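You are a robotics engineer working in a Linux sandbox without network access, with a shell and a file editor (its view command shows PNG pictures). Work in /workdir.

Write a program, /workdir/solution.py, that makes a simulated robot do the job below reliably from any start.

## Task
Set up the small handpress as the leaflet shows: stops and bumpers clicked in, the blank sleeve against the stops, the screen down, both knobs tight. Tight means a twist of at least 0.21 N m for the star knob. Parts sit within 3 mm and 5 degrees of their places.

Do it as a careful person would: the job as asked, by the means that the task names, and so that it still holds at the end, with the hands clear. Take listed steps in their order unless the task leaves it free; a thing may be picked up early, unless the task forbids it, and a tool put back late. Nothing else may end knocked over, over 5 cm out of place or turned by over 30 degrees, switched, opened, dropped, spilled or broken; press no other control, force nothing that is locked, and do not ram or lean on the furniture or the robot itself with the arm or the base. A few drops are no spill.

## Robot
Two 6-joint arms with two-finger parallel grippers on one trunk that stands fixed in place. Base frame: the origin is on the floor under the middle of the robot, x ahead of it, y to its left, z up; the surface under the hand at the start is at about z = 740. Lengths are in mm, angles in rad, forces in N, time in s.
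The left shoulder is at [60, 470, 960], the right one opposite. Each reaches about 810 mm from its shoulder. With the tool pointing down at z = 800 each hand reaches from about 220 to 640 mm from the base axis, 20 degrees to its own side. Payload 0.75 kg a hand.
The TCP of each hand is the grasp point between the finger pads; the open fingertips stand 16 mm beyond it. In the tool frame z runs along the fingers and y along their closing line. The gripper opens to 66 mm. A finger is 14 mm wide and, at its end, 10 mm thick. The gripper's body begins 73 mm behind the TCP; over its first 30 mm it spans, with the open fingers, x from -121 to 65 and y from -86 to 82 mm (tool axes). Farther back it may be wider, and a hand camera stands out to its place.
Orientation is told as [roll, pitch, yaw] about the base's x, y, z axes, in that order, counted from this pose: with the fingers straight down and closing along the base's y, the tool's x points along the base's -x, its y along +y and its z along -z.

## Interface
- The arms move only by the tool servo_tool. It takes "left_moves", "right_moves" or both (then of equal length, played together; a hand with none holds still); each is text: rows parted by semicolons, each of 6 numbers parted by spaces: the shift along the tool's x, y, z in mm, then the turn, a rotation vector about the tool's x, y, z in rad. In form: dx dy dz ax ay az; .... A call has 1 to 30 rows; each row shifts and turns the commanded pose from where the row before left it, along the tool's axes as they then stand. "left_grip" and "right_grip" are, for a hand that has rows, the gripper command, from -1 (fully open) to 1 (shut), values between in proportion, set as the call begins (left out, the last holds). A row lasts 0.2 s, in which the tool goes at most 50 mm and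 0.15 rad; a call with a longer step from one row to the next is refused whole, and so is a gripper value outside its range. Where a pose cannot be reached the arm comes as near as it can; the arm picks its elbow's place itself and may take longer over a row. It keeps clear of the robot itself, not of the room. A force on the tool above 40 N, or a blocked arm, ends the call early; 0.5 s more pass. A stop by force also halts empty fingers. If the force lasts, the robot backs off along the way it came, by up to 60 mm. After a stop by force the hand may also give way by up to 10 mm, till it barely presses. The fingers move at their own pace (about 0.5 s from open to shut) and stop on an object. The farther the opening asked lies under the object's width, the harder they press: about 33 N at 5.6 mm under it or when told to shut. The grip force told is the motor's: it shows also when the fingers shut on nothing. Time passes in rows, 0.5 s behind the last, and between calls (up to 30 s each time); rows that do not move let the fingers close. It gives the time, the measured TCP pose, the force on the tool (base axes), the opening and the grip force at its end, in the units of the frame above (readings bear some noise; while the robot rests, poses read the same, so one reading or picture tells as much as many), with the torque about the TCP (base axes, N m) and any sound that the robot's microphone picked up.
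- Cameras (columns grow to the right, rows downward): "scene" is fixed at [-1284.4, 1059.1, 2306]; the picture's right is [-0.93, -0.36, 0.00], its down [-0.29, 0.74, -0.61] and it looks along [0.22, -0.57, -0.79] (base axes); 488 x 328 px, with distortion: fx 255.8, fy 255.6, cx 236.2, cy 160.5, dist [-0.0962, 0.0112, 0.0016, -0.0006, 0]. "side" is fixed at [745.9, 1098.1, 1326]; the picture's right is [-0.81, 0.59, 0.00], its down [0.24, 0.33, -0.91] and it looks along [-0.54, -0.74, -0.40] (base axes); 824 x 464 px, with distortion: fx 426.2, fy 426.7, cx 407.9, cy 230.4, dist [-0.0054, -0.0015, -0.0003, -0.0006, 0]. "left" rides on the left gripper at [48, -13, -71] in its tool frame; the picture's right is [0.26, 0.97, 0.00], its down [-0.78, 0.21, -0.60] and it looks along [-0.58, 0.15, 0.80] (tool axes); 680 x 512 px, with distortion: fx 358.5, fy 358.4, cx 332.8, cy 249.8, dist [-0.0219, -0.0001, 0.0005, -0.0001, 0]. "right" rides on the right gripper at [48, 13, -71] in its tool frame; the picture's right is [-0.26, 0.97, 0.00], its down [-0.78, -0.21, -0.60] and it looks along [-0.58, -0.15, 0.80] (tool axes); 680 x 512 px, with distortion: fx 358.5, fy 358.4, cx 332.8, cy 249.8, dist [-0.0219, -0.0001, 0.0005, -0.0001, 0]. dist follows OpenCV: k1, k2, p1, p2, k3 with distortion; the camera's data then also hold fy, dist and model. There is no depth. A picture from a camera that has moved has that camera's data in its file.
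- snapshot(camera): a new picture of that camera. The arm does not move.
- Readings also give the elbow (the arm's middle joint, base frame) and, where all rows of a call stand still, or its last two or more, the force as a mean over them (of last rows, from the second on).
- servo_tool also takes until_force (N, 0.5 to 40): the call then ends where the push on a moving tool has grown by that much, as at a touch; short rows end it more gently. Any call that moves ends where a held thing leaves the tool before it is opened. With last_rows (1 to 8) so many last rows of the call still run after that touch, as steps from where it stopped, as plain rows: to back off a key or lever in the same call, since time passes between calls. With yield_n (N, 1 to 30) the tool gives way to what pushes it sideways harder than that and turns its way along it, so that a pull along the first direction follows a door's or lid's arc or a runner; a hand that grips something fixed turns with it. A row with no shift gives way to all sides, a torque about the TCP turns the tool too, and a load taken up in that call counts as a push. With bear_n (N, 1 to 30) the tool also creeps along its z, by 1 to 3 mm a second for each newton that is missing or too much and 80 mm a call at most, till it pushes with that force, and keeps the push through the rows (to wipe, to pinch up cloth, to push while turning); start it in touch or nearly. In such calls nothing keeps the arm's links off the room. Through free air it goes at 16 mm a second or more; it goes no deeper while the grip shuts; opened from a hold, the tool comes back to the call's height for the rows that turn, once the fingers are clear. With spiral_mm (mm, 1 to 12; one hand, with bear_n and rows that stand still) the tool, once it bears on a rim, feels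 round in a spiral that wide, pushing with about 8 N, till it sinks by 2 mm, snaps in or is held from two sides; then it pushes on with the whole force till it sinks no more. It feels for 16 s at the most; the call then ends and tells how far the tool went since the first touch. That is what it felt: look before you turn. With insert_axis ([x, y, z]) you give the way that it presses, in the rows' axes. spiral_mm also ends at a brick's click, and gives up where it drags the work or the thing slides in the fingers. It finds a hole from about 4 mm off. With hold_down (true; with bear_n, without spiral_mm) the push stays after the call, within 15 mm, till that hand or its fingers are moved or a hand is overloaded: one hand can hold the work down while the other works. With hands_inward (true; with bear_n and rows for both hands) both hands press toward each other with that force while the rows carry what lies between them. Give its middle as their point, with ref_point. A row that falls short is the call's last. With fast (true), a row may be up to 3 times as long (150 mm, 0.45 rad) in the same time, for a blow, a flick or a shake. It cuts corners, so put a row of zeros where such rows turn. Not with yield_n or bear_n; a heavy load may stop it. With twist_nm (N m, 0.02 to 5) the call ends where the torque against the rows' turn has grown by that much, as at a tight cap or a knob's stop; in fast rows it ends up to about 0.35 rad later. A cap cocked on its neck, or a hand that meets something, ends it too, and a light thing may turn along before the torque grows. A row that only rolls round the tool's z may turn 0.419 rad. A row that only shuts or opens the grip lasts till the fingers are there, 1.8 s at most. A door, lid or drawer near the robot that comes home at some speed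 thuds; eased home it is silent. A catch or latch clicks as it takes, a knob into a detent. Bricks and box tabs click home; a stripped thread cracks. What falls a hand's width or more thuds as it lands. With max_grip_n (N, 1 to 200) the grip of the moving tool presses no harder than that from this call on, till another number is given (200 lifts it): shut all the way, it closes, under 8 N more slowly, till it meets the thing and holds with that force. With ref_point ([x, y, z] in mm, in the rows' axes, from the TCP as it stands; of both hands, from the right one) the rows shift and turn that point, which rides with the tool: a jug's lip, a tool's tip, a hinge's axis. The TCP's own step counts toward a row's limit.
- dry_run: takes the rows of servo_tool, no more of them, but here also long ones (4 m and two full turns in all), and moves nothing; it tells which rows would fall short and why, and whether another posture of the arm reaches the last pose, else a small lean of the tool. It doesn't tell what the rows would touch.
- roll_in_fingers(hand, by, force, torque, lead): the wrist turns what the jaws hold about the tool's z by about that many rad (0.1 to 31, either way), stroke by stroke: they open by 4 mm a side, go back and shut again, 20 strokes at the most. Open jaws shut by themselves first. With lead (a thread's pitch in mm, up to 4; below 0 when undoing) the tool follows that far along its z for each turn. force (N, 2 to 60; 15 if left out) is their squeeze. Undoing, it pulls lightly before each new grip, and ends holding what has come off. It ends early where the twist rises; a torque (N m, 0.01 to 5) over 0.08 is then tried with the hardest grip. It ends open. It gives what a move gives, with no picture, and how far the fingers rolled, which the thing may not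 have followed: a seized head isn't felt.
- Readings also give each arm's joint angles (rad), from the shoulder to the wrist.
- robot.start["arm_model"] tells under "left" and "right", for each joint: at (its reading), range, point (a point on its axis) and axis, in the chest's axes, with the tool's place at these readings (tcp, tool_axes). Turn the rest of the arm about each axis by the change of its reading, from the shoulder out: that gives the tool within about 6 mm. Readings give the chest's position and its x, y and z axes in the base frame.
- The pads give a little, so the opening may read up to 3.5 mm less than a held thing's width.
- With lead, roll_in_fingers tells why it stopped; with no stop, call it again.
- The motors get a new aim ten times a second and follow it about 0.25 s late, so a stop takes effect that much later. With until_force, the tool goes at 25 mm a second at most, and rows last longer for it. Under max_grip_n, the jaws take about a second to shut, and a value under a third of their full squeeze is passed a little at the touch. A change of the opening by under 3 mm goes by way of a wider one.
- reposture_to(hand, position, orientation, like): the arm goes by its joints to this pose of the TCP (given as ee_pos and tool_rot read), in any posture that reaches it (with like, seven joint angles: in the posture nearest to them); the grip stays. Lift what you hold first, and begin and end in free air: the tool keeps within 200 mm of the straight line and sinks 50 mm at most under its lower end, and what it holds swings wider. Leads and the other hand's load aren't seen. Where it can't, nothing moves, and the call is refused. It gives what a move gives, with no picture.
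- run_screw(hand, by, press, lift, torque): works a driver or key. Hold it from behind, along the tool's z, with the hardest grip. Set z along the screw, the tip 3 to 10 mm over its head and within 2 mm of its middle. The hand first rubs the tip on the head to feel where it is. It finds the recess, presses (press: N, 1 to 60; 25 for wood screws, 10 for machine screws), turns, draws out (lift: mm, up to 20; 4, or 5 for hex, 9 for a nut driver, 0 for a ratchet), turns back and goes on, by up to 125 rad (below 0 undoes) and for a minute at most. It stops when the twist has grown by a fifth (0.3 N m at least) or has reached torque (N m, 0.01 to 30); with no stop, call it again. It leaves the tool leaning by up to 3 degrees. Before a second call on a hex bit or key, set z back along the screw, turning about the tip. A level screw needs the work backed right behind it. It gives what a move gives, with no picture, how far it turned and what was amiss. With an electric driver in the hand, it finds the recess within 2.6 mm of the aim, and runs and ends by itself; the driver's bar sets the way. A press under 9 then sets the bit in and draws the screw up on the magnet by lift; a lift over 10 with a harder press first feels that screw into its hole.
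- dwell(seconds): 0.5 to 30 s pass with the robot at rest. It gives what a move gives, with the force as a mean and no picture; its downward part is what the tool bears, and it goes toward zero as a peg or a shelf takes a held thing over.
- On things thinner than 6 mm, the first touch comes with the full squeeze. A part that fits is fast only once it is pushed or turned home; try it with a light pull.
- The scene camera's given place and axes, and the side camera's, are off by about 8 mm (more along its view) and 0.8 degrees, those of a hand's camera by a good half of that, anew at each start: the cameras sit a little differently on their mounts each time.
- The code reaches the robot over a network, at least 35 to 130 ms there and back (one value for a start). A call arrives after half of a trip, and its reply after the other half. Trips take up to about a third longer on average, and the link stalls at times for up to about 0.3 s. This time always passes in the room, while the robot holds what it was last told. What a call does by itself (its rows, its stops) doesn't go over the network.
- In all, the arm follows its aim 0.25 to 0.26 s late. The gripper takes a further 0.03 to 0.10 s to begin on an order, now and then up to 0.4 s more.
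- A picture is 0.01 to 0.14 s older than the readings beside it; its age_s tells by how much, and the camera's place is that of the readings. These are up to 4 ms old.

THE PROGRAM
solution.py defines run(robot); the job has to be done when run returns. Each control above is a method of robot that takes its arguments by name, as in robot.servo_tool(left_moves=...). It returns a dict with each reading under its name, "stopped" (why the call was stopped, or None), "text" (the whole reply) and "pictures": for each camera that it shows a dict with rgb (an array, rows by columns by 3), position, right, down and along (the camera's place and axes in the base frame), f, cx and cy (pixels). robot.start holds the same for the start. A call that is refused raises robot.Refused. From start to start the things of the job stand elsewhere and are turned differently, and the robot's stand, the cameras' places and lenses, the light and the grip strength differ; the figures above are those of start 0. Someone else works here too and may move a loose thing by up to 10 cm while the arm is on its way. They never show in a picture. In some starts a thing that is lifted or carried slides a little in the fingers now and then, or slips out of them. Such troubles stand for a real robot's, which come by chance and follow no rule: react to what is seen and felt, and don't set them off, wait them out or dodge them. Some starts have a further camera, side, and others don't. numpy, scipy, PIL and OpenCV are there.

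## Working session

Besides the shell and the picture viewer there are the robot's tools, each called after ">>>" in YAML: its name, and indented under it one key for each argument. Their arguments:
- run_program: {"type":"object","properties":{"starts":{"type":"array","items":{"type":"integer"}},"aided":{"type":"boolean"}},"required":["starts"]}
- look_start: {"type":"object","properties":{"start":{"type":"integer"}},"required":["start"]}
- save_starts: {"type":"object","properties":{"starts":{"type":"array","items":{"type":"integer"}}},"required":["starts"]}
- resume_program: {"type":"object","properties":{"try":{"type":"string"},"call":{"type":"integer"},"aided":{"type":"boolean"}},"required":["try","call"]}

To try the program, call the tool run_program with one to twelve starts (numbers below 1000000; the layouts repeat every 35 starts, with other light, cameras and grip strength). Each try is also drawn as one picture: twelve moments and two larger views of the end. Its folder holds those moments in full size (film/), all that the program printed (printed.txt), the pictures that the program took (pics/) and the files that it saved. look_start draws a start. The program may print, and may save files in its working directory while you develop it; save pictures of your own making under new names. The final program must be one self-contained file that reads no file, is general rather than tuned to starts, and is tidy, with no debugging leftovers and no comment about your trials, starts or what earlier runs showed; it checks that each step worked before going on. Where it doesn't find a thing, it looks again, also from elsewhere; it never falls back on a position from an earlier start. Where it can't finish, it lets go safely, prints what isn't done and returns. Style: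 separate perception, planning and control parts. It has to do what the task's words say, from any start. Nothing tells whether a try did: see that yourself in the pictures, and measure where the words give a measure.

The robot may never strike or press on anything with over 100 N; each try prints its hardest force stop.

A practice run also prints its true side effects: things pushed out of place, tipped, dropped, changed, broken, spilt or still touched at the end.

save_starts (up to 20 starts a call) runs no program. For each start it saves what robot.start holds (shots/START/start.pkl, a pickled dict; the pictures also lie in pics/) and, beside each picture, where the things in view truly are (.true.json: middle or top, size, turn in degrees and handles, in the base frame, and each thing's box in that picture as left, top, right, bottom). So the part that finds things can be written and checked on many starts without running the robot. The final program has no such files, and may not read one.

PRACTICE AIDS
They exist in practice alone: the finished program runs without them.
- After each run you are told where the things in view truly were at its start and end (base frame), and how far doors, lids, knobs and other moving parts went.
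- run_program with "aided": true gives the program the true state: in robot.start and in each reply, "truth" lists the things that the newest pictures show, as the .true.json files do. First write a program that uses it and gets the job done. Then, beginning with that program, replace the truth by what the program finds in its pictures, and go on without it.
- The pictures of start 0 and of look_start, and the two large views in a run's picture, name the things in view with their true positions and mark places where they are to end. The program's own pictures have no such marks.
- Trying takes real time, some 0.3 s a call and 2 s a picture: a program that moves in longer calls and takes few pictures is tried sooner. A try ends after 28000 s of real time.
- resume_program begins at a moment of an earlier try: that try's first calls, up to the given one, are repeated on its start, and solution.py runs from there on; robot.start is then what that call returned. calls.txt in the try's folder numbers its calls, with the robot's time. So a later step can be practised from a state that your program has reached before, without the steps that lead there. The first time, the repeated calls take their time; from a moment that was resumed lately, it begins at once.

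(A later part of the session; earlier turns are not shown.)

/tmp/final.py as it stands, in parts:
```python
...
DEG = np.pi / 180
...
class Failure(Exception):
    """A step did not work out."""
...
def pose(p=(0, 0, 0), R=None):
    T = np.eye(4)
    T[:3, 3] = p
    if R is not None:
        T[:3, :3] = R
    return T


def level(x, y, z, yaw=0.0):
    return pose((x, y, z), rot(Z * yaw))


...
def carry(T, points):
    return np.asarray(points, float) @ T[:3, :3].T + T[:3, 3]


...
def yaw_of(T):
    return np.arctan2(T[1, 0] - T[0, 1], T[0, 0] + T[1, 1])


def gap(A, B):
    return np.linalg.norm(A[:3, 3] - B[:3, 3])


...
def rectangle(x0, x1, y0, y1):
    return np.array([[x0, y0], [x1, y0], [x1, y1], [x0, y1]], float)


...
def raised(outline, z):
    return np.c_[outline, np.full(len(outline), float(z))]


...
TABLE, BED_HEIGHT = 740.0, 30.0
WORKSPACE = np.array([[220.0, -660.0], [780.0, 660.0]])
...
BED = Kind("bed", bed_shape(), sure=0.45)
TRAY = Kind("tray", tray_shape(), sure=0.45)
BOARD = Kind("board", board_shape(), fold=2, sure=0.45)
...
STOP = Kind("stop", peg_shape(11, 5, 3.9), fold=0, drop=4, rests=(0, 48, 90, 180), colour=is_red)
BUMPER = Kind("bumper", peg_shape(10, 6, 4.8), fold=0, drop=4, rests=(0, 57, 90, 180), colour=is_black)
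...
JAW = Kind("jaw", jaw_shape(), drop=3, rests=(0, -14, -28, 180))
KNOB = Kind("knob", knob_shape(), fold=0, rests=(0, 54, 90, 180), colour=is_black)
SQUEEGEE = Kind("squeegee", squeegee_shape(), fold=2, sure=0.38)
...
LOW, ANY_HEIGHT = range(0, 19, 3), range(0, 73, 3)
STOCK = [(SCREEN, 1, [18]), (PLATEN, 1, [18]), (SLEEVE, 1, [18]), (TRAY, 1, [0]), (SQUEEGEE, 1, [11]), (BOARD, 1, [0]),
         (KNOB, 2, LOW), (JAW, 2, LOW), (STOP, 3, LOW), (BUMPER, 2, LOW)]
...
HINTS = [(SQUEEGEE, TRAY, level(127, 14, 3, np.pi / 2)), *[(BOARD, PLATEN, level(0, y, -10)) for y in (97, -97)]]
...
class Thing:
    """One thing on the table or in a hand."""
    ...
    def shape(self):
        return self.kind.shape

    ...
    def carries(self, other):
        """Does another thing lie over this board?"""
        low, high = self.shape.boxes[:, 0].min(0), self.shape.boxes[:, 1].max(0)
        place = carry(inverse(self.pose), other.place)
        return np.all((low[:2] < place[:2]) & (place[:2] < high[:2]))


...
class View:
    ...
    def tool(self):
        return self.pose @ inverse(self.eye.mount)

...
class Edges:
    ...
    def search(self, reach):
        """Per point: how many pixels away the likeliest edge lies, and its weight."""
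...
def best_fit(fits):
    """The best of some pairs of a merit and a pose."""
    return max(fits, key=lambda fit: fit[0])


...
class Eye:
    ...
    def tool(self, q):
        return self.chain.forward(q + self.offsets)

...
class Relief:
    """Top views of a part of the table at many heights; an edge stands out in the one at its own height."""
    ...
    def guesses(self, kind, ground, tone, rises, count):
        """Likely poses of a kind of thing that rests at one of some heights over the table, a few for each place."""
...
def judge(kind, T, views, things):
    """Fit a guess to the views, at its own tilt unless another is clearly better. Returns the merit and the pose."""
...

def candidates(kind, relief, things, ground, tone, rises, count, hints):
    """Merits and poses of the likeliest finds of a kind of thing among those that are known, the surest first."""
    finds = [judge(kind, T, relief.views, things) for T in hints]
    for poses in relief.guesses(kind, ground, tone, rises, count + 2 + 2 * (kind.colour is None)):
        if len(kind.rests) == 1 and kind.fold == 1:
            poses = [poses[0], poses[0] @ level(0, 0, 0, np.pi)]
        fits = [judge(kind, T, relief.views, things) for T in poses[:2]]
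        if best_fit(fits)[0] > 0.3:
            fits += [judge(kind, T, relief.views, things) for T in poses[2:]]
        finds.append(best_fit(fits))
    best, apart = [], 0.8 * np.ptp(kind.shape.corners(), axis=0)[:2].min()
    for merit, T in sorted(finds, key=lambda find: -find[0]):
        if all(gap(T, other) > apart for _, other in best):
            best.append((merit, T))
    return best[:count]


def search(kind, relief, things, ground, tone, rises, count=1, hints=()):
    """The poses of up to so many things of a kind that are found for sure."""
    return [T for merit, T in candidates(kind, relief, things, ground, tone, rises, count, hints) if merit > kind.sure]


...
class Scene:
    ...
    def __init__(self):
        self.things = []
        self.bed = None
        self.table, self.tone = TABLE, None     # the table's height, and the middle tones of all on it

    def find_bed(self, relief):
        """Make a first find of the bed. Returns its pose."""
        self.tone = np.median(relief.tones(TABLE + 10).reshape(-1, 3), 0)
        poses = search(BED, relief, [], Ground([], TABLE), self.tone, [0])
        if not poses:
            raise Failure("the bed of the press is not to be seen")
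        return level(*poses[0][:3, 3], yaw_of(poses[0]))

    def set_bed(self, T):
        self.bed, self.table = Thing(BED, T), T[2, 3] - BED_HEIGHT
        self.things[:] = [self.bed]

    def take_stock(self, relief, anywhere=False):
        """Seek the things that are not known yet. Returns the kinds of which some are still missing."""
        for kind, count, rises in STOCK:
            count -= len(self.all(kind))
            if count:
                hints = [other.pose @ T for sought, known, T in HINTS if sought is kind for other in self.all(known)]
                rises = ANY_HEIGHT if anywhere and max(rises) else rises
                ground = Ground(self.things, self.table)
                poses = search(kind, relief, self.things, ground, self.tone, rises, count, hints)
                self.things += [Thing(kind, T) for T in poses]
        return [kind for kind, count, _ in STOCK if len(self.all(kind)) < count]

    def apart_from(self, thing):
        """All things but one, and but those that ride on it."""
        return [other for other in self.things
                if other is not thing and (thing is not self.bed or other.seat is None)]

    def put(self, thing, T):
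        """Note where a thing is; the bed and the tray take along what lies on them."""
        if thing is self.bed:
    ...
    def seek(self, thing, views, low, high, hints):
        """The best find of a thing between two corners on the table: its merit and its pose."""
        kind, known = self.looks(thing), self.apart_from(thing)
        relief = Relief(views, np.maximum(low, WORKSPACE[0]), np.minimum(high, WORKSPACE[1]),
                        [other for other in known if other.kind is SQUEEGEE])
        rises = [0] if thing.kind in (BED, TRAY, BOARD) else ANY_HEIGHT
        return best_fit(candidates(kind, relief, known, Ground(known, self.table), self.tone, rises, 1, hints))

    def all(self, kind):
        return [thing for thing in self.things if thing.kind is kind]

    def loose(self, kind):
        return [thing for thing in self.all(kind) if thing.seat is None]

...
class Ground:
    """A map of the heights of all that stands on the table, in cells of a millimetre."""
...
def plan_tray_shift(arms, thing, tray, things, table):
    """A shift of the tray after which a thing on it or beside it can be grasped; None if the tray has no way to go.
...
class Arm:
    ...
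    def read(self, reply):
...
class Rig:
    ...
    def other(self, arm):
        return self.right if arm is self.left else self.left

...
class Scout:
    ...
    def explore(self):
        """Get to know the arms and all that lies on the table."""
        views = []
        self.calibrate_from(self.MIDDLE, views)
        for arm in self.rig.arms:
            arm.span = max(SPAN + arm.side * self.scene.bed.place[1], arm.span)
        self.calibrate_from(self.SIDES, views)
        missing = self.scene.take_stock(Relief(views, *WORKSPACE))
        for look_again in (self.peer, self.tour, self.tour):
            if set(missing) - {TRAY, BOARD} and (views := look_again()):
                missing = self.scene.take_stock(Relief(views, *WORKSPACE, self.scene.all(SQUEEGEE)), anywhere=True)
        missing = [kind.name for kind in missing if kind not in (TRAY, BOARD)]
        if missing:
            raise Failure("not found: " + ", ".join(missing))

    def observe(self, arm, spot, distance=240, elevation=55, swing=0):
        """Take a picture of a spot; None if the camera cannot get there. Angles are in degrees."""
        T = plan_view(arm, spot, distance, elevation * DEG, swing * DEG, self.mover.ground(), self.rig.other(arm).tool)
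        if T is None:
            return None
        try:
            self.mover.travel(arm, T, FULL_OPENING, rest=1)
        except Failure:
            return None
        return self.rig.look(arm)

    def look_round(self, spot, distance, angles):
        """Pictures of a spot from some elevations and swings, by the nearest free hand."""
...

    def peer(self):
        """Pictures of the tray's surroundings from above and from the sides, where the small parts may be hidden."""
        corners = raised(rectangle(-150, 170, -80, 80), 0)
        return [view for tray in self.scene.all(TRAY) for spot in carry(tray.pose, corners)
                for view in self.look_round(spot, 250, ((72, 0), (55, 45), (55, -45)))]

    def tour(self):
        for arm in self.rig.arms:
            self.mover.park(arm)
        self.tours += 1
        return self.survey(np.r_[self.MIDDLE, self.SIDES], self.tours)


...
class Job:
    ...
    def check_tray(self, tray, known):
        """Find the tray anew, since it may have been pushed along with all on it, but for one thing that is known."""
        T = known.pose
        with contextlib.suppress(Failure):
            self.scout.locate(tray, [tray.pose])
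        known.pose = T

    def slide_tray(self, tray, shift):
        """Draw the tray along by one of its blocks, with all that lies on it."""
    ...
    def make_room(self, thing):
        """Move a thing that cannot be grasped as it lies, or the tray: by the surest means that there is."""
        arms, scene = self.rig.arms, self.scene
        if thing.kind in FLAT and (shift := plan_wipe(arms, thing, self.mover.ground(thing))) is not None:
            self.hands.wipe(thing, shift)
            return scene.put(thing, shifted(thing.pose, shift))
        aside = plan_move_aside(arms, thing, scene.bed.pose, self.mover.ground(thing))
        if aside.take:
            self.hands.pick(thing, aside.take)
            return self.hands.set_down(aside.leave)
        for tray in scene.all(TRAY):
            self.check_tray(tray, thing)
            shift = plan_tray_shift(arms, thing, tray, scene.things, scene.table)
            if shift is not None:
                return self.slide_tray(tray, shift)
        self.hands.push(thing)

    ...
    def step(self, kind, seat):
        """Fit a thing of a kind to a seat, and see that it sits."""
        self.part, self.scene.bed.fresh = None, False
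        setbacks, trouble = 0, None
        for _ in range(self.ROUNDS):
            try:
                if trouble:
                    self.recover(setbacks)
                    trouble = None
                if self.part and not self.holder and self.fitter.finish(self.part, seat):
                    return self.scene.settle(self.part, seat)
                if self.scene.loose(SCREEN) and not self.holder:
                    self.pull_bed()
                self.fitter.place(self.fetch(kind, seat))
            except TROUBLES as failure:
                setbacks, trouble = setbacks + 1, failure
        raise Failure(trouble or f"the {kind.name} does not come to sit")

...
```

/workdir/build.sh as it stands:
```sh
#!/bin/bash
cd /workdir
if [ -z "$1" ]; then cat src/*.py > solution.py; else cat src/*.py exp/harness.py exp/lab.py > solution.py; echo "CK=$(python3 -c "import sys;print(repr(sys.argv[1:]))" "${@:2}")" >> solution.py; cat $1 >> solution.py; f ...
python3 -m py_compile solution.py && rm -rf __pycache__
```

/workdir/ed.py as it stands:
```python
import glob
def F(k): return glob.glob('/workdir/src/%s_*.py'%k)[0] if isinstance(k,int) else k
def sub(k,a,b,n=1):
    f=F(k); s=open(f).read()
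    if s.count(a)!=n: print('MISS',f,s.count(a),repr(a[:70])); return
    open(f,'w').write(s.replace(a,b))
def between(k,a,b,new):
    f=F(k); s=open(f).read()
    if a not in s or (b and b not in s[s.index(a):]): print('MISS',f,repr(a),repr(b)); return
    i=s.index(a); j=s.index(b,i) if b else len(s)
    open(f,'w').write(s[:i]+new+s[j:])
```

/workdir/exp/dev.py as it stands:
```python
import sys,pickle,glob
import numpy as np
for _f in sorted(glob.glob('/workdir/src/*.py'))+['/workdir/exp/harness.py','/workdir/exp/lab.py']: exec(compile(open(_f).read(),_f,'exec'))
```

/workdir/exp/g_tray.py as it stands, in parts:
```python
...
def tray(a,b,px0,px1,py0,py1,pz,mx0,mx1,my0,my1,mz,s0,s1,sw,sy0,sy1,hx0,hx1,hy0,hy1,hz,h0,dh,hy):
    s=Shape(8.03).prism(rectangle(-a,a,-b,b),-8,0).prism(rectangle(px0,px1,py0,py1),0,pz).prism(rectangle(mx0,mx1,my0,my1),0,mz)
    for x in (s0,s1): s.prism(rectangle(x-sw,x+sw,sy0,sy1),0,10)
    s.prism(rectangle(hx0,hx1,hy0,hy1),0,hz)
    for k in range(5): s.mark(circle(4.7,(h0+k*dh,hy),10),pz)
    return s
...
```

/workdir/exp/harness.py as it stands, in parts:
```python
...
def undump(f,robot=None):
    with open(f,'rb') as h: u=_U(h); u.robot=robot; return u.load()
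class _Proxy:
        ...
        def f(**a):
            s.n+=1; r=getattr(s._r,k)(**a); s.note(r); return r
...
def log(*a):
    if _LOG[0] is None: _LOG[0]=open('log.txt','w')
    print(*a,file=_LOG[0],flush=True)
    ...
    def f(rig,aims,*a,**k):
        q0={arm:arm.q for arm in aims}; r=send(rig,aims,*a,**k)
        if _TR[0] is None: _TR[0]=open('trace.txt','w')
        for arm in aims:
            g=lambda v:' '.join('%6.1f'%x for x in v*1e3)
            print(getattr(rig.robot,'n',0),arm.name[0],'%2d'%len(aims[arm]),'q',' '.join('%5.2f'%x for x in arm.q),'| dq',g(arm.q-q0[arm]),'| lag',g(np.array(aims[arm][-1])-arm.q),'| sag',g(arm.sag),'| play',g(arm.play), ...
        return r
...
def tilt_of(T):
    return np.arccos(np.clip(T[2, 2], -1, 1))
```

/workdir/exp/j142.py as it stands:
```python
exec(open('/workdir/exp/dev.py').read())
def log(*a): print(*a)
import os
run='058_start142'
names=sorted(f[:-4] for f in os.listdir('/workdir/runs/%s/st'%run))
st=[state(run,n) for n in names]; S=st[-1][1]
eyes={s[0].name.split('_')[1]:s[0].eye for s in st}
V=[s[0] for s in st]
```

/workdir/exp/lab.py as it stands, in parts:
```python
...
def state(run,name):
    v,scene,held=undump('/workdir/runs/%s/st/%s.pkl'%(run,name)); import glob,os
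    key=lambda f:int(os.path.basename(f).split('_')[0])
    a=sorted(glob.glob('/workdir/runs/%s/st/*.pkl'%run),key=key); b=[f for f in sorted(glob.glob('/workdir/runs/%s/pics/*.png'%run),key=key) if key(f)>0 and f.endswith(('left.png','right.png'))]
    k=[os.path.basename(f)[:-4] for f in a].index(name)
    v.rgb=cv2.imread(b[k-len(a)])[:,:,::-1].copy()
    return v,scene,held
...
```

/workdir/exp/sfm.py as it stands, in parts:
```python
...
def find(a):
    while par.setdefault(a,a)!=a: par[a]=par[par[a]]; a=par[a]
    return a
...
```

```bash
cd /workdir; export OMP_NUM_THREADS=1 OPENBLAS_NUM_THREADS=1; python3 - <<'E'
from ed import *
between(33,'def candidates(kind, relief',None,'''def candidates(kind, relief, things, ground, tone, rises, count=1, hints=()):
    """Merits and poses of the likeliest finds of a kind of thing among those that are known, the surest first.

    A search at any height follows a miss or a loss, and so it is more thorough.
    """
    finds, thorough = [judge(kind, T, relief.views, things) for T in hints], rises is ANY_HEIGHT
    for poses in relief.guesses(kind, ground, tone, rises, count + 2 + (2 + 5 * thorough) * (kind.colour is None)):
        if len(kind.rests) == 1 and kind.fold == 1:
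            poses = [poses[0], poses[0] @ level(0, 0, 0, np.pi)]
        fits = [judge(kind, T, relief.views, things) for T in poses[:2]]
        if thorough or best_fit(fits)[0] > 0.3:
            fits += [judge(kind, T, relief.views, things) for T in poses[2:]]
        finds.append(best_fit(fits))
    best, taken = [], [thing.pose for thing in things if thing.kind is kind]
    for merit, T in sorted(finds, key=lambda find: -find[0]):
        if all(gap(T, other) > 0.8 * np.ptp(kind.shape.corners(), axis=0)[:2].min() for other in taken):
            best.append((merit, T))
            taken.append(T)
    log("  search", kind.name, *["%.2f %s t%.0f y%.0f" % (m, T[:3, 3].round(), tilt_of(T) / DEG, yaw_of(T) / DEG) for m, T in best[:count + 2]])
    return best or [(0.0, pose())]
''')
between(35,'        poses = search(BED','    def set_bed','''        merit, T = candidates(BED, relief, [], Ground([], TABLE), self.tone, [0])[0]
        if merit < BED.sure:
            raise Failure("the bed of the press is not to be seen")
        return level(*T[:3, 3], yaw_of(T))

''')
between(35,'    def take_stock','    def apart_from','''    def take_stock(self, relief, anywhere=False):
        """Seek the things that are not known yet, and note the doubtful finds of parts that are still missing."""
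        self.doubts = []
        for kind, count, rises in STOCK:
            count -= len(self.all(kind))
            if count:
                hints = [other.pose @ T for sought, known, T in HINTS if sought is kind for other in self.all(known)]
                rises = ANY_HEIGHT if anywhere and max(rises) else rises
                ground = Ground(self.things, self.table)
                finds = candidates(kind, relief, self.things, ground, self.tone, rises, count, hints)
                self.things += [Thing(kind, T) for merit, T in finds[:count] if merit > kind.sure]
                if kind in self.missing():
                    self.doubts += [T for merit, T in finds if 0.2 < merit <= kind.sure][:4]

    def missing(self):
        """The kinds of parts of which some are not found yet."""
        return [kind for kind, count, _ in STOCK if len(self.all(kind)) < count and kind not in (TRAY, BOARD)]

''')
sub(35,'''        self.things = []
        self.bed = None
''','''        self.things, self.doubts = [], []
        self.bed = None
''')
sub(35,"return best_fit(candidates(kind, relief, known, Ground(known, self.table), self.tone, rises, 1, hints))","return candidates(kind, relief, known, Ground(known, self.table), self.tone, rises, 1, hints)[0]")
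between(53,'        missing = self.scene.take_stock(Relief(views, *WORKSPACE))','    def observe','''        self.scene.take_stock(Relief(views, *WORKSPACE))
        self.look_further()

    def look_further(self):
        """Seek the parts that are still missing, from other places."""
        for look in (self.peer, self.settle_doubts, self.tour, self.settle_doubts):
            if self.scene.missing() and (views := look()):
                self.scene.take_stock(Relief(views, *WORKSPACE, self.scene.all(SQUEEGEE)), anywhere=True)

''')
between(53,'    def peer(self):','    def tour','''    def close_looks(self, spots):
        """Pictures of some spots from above and from the sides, as far as a camera can get there."""
        views = []
        for spot in spots:
            with contextlib.suppress(Failure):
                views += self.look_round(spot, 250, ((72, 0), (55, 45), (55, -45)))
        return views

    def peer(self):
        """Pictures of the tray's surroundings, where the small parts may be hidden."""
        corners = raised(rectangle(-150, 170, -80, 80), 0)
        return self.close_looks([spot for tray in self.scene.all(TRAY) for spot in carry(tray.pose, corners)])

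    def settle_doubts(self):
        return self.close_looks([T[:3, 3] for T in self.scene.doubts])

''')
sub(60,'''        setbacks, trouble = 0, None
        for _ in range(self.ROUNDS):
''','''        setbacks, trouble = 0, None
        if not self.scene.loose(kind):
            self.scout.look_further()
        if not self.scene.loose(kind):
            raise Failure(f"a {kind.name} is not to be found")
        for _ in range(self.ROUNDS):
''')
sub(60,'''        for tray in scene.all(TRAY):
            self.check_tray(tray, thing)
            shift = plan_tray_shift(arms, thing, tray, scene.things, scene.table)
            if shift is not None:
                return self.slide_tray(tray, shift)
''','''        for tray in scene.all(TRAY):
            if gap(thing.pose, tray.pose) < 290 and not scene.bed.carries(thing):
                self.check_tray(tray, thing)
                if (shift := plan_tray_shift(arms, thing, tray, scene.things, scene.table)) is not None:
                    return self.slide_tray(tray, shift)
''')
E
grep -n "search(\|candidates(\|take_stock" src/*.py exp/f5.py; python3 final.py /tmp/final.py; cat src/56_fitting.py | sed -n 1,120p
```

```text
src/30_view.py:134:    def search(self, reach):
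src/30_view.py:148:        found, weight = self.search(2)
src/30_view.py:171:        found, weight = np.concatenate([edges.search(reach) for edges in seen], 1)
src/31_calib.py:140:                    found, weight = edges.search(max(2, round(2 * scale)))
src/33_find.py:160:def candidates(kind, relief, things, ground, tone, rises, count=1, hints=()):
src/35_scene.py:52:        merit, T = candidates(BED, relief, [], Ground([], TABLE), self.tone, [0])[0]
src/35_scene.py:61:    def take_stock(self, relief, anywhere=False):
src/35_scene.py:70:                finds = candidates(kind, relief, self.things, ground, self.tone, rises, count, hints)
src/35_scene.py:117:        return candidates(kind, relief, known, Ground(known, self.table), self.tone, rises, 1, hints)[0]
src/53_scout.py:59:        self.scene.take_stock(Relief(views, *WORKSPACE))
src/53_scout.py:66:                self.scene.take_stock(Relief(views, *WORKSPACE, self.scene.all(SQUEEGEE)), anywhere=True)
exp/f5.py:13:    miss=S.take_stock(Relief(views,*WORKSPACE)); miss=miss and S.take_stock(Relief(views,*WORKSPACE,S.all(SQUEEGEE))); os.makedirs('/workdir/scenes',exist_ok=True); dump(S,'/workdir/scenes/%d.pkl'%n)
unused in is_red {'light', 'yellow'}
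unused in is_green {'light', 'yellow'}
unused in hold {'g', 'a'}
used once: []
undefined: set()
3188 lines


# ----------------------------------------------------------------------------
# Control: fitting each part to the press
# ----------------------------------------------------------------------------

class Turner:
    """Turns a knob on its stud in strokes: grip, turn, let go, and back. Angles count clockwise."""

    LIGHT_GRIP, CLEAR = 28.0, 44.0      # openings

    def __init__(self, hands, knob, seat):
        """Bring a hand's open fingers round the knob."""
        self.rig, self.mover, self.knob = hands.rig, hands.mover, knob
        self.lowest = (hands.scene.bed.pose @ seat)[2, 3]
        knob.pose = level(*knob.place, yaw_of(knob.pose))
        seats = KNOB.twins(level(*knob.place[:2], self.lowest), 72)
        hold = Access(self.rig.arms, grasps_for(KNOB), seats, self.mover.ground(knob)).for_turning(2.4).cheapest()
        if hold is None:
            raise Failure("no hand can turn the knob")
        self.arm, self.grasp, self.arc, self.first = hold.arm, hold.grasp.tool, hold.arc, yaw_of(hold.pose)
        hold.pose = level(*knob.place, self.first)
        hands.reach_for(knob, hold)
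        self.seen, self.centre = knob.place.copy(), knob.place.copy()
        self.firm_arc = np.clip(self.arc / 2 + np.array([-0.5, 0.5]), 0, self.arc)
        log("   strokes", hold.grasp.tilt / DEG, hold.arc / DEG)

    @property
    def angle(self):
        return wrap(self.first - yaw_of(self.arm.tool @ inverse(self.grasp)) - 1.0) + 1.0

    def path(self, end, step):
        angles = np.linspace(self.angle, end, int(abs(end - self.angle) / step) + 2)[1:]
        return [self.mover.joints(self.arm, level(*self.centre, self.first - angle) @ self.grasp) for angle in angles]

    def follow_pads(self):
        """The fingers feel where the knob is; but stay near where it was seen, so as not to walk the bed away."""
        across, felt = unit(self.arm.tool[:3, 1] * [1, 1, 0]), (self.arm.tool @ inverse(self.grasp))[:3, 3]
        self.centre += 0.5 * across * ((felt - self.centre) @ across)
        self.centre[:2] += 0.12 * (self.seen - self.centre)[:2]

    def stroke(self, begin, end, opening, step, twist):
        """Returns whether the knob has stopped the turn with that much of a twist."""
        arm, mover = self.arm, self.mover
        mover.run(arm, self.path(begin, 0.135), rest=1)
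        mover.grip(arm, opening)
        if abs(arm.opening - 30.5) > 3:
            mover.grip(arm, self.CLEAR)
            raise Failure("the knob is not on its stud")
        self.follow_pads()
        stopped = self.rig.send({arm: arm.aims(self.path(end, step))}, twist_nm=twist)
        self.follow_pads()
        turn = self.angle - begin
        mover.grip(arm, self.CLEAR)
        self.centre[2] = max(self.centre[2] - THREAD_PITCH * turn / (2 * np.pi), self.lowest)
        self.knob.pose = level(*self.centre)
        log("   stroke %.0f" % (turn / DEG), self.centre, stopped or "")
        return "torque" in (stopped or "")

    def tighten(self):
        """Turn lightly till the knob resists, and then till the full grip meets a firm stop twice."""
        for _ in range(int(9 * 2 * np.pi / self.arc)):
            if (self.stroke(0.0, self.arc, self.LIGHT_GRIP, 0.135, 0.12)
                    and all(self.stroke(*self.firm_arc, 0, 0.02, 0.4) for _ in range(2))):
                return self.mover.rise(self.arm, 35)
        raise Failure("the knob does not get tight")

    def loosen(self):
        for step in (0.025, 0.07):
            self.stroke(*self.firm_arc[::-1], 0, step, 1.2)
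        self.mover.rise(self.arm, 35)


class Fitter:
    """Fits each part to its seat: places it there from the hand, and then brings it all the way home."""

    # How far a part may be from its seat without being taken up again: sideways, in height, tilt and turn (degrees).
    LIMITS = {PLATEN: (2.2, 6, 3, 2), STOP: (3, 7, 15, 1), BUMPER: (3, 7, 15, 1), SLEEVE: (14, 2.5, 2, 6),
              SCREEN: (4, 13, 5, 2), JAW: (5, 2.5, 4.5, 7), KNOB: (6, 10, 12, 1), SQUEEGEE: (5, 2.8, 4.8, 4.8)}
    PRESS_SPOTS = {PLATEN: np.array([[-95, 0, 9], [95, 0, 9]]), SCREEN: np.array([[138, 0, 20], [-149, 0, 20]])}
    JAW_TURN = level(0, 0, 0, -1.2 * DEG)   # a jaw tends to creep the other way while its knob is run down

    def __init__(self, rig, mover, scene, scout, hands):
        self.rig, self.mover, self.scene, self.scout, self.hands = rig, mover, scene, scout, hands
        self.undoings = 0   # of tight knobs

    def place(self, hold):
        ways = {PLATEN: self.platen, STOP: self.peg, BUMPER: self.peg, SLEEVE: self.sleeve, SCREEN: self.screen,
                JAW: self.jaw, KNOB: self.knob, SQUEEGEE: self.squeegee}
        thing, local = hold.arm.held, inverse(self.scene.bed.pose) @ hold.pose
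        ways[thing.kind](hold.arm, hold, local)
        self.scout.locate(thing, [thing.pose, self.scene.bed.pose @ local])

    def is_in(self, thing, seat):
        miss = self.scene.miss(thing, seat)
        log("  miss", thing.kind.name, miss * [1, 1, 1, 57, 57, 57])
        sizes = np.linalg.norm(miss[:2]), abs(miss[2]), np.linalg.norm(miss[3:5]) / DEG, abs(miss[5]) / DEG
        return np.all(np.less(sizes, self.LIMITS[thing.kind]))

    def finish(self, thing, seat):
        """Returns False if the part has to be taken up again."""
        ways = {PLATEN: self.press_home, STOP: self.click, BUMPER: self.click, SLEEVE: self.slide,
                SCREEN: self.press_home, JAW: self.straighten, KNOB: self.run_down}
        return self.is_in(thing, seat) and (thing.kind not in ways or ways[thing.kind](thing, seat))

    def tool_for(self, arm, local, height=0.0):
        """The tool's pose that brings the held thing a height over a pose in the bed's frame."""
        return self.scene.bed.pose @ shifted(local, height * Z) @ inverse(arm.grasp)

    def approach(self, arm, local, height, wary=True):
        self.mover.park(self.rig.other(arm))
        self.mover.travel(arm, arm.eye.tool(self.mover.above(arm, self.tool_for(arm, local), height)), rest=1)
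        view = self.hands.aim(arm, wary)
        if arm.style.has_slid(arm.grasp):
            raise Failure(f"the {arm.held.kind.name} has slid in the fingers")
        return view

    def watch(self, arm, spot):
        """Let the other hand's camera find the held thing and the bed, where the thing blocks its own hand's view."""
        scene, thing, other = self.scene, arm.held, self.rig.other(arm)
```

```bash
cd /workdir; export OMP_NUM_THREADS=1 OPENBLAS_NUM_THREADS=1; cat > /tmp/t.py <<'E'
exec(open('/workdir/exp/j142.py').read())
for vs in (V[20:32],V[32:52],V[52:]):
    S2=copy.copy(S); S2.things=list(S.things); t=time.time(); S2.take_stock(Relief(vs,*WORKSPACE,S.all(SQUEEGEE)),True); print(S2.missing(),len(S2.doubts),time.time()-t)
E
cat > exp/fp.py <<'E'
exec(open('/workdir/exp/dev.py').read())
def log(*a): print(*a,flush=True)
import os
for run in sys.argv[1:]:
    names=sorted((f[:-4] for f in os.listdir('/workdir/runs/%s/st'%run)),key=lambda n:int(n.split('_')[0]))
    J=undump('/workdir/runs/%s/s0.pkl'%run); S=J.scene; eyes={a.name:a.eye for a in J.rig.arms}
    V=[state(run,n)[0] for n in names[:20]]
    for v,n in zip(V,names): v.eye=eyes[n.split('_')[1]]; v.pose=v.eye.tool(v.q)@v.eye.mount; v.mask=None
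    R=Relief(V,*WORKSPACE,S.all(SQUEEGEE)); g=Ground(S.things,S.table); print(run)
    for k in (JAW,KNOB,STOP,BUMPER): candidates(k,R,S.things,g,S.tone,ANY_HEIGHT)
E
(python3 /tmp/t.py > /tmp/a0 2>&1; python3 exp/fp.py 056_start38 056_start39 056_start40 >> /tmp/a0 2>&1 ) & python3 exp/fp.py 056_start41 056_start43 056_start45 056_start48 056_start49 > /tmp/a1 2>&1; wait; cat /tmp/a0 /tmp/a1
```

```text
  search jaw 0.58 [ 692. -187.  745.] t28 y133 0.35 [417.   2. 785.] t180 y85 0.26 [ 345. -328.  748.] t0 y-91
[] 0 34.393311500549316
  search jaw 0.40 [662. 174. 779.] t170 y-50 0.30 [421.   7. 785.] t180 y138 0.29 [659.  61. 770.] t14 y93
[<__main__.Kind object at 0x7f0307049850>] 4 83.83748126029968
  search jaw 0.39 [657. 175. 776.] t28 y-0 0.37 [631. 182. 814.] t180 y167 0.36 [430. 465. 763.] t180 y117
[<__main__.Kind object at 0x7f0307049850>] 4 67.4863531589508
056_start38
  search jaw 0.43 [ 737. -182.  757.] t0 y176 0.41 [616. -88. 782.] t180 y-112 0.38 [364. -28. 767.] t180 y-20
  search knob 0.36 [ 428. -359.  772.] t54 y-95 0.31 [ 599. -348.  770.] t60 y80
  search stop
  search bumper 0.26 [ 317. -339.  752.] t65 y-94
056_start39
  search jaw 0.38 [ 727. -210.  752.] t0 y-178 0.37 [ 616. -131.  772.] t11 y-89 0.35 [393. 335. 763.] t180 y-158
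  search knob 0.28 [ 589. -431.  774.] t81 y-82 0.23 [ 391. -344.  768.] t54 y-113
  search stop
  search bumper 0.36 [ 293. -383.  746.] t90 y-47 0.28 [ 315. -377.  761.] t57 y131
056_start40
  search jaw 0.36 [606. -31. 773.] t11 y-89 0.36 [431. 414. 763.] t180 y-166 0.35 [608.  75. 773.] t12 y89
  search knob 0.31 [ 364. -373.  754.] t54 y119 0.21 [ 571. -260.  773.] t54 y86 0.21 [ 469. -172.  753.] t54 y117
  search stop
  search bumper 0.33 [ 352. -246.  762.] t169 y171
056_start41
  search jaw 0.40 [ 754. -156.  757.] t161 y-12 0.36 [617.  79. 779.] t180 y117 0.29 [763.  30. 748.] t180 y98
  search knob 0.22 [ 561. -144.  740.] t54 y-168 0.20 [ 405. -280.  752.] t54 y147
  search stop
  search bumper 0.34 [ 300. -307.  751.] t94 y-35 0.29 [ 482. -201.  780.] t57 y118
056_start43
  search jaw 0.37 [659.  29. 779.] t180 y-1 0.35 [404. -28. 772.] t180 y-33 0.32 [611. -23. 767.] t171 y121
  search knob 0.24 [ 471. -426.  756.] t54 y70 0.24 [ 411. -334.  767.] t48 y-162 0.22 [ 608. -216.  735.] t0 y37
  search stop 0.31 [651. 294. 769.] t48 y-3
  search bumper 0.29 [ 538. -413.  756.] t68 y-88
056_start45
  search jaw 0.39 [610.  26. 773.] t13 y-89 0.37 [609. 134. 783.] t180 y31 0.36 [509. 427. 766.] t180 y68
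  search knob 0.25 [542. -98. 760.] t91 y-31
  search stop
  search bumper 0.35 [ 480. -155.  763.] t90 y-93
056_start48
  search jaw 0.44 [ 718. -127.  759.] t156 y32 0.39 [361.  35. 769.] t180 y176 0.35 [613.  91. 780.] t180 y89
  search knob 0.37 [ 333. -316.  767.] t54 y-71 0.27 [ 393. -279.  768.] t54 y-22 0.22 [ 315. -204.  777.] t86 y-176
  search stop
  search bumper 0.35 [ 473. -208.  777.] t57 y-82
056_start49
  search jaw 0.49 [ 712. -133.  761.] t154 y35 0.40 [408. 360. 757.] t14 y84 0.40 [612.  79. 780.] t180 y80
  search knob 0.25 [615.  97. 788.] t60 y12
  search stop
  search bumper 0.42 [ 589. -343.  774.] t0 y58
```

```bash
cd /workdir; python3 - <<'E'
from ed import *
sub(53,'''        return self.close_looks([T[:3, 3] for T in self.scene.doubts])
''','''        """Pictures of the doubtful finds, taken clear of the leaflet that stands behind the press."""
        farthest = self.scene.bed.home[0] + 190
        return self.close_looks([np.r_[min(T[0, 3], farthest), T[1:3, 3]] for T in self.scene.doubts])
''')
E
cat exp/a.py; python3 final.py /tmp/final.py; ./build.sh exp/a.py
```

```text
def run(robot):
    import resource
    J=resume(robot) if CK else Job(_Proxy(robot)); _J[0]=J
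    try: J.run()
    except Exception: log(traceback.format_exc()); raise
    log('END',J.done,'t',J.rig.reply['t'],'peak MB',resource.getrusage(resource.RUSAGE_SELF).ru_maxrss/1e3,'cpu',time.process_time())
unused in is_red {'yellow', 'light'}
unused in is_green {'yellow', 'light'}
unused in hold {'a', 'g'}
used once: []
undefined: set()
3190 lines
```

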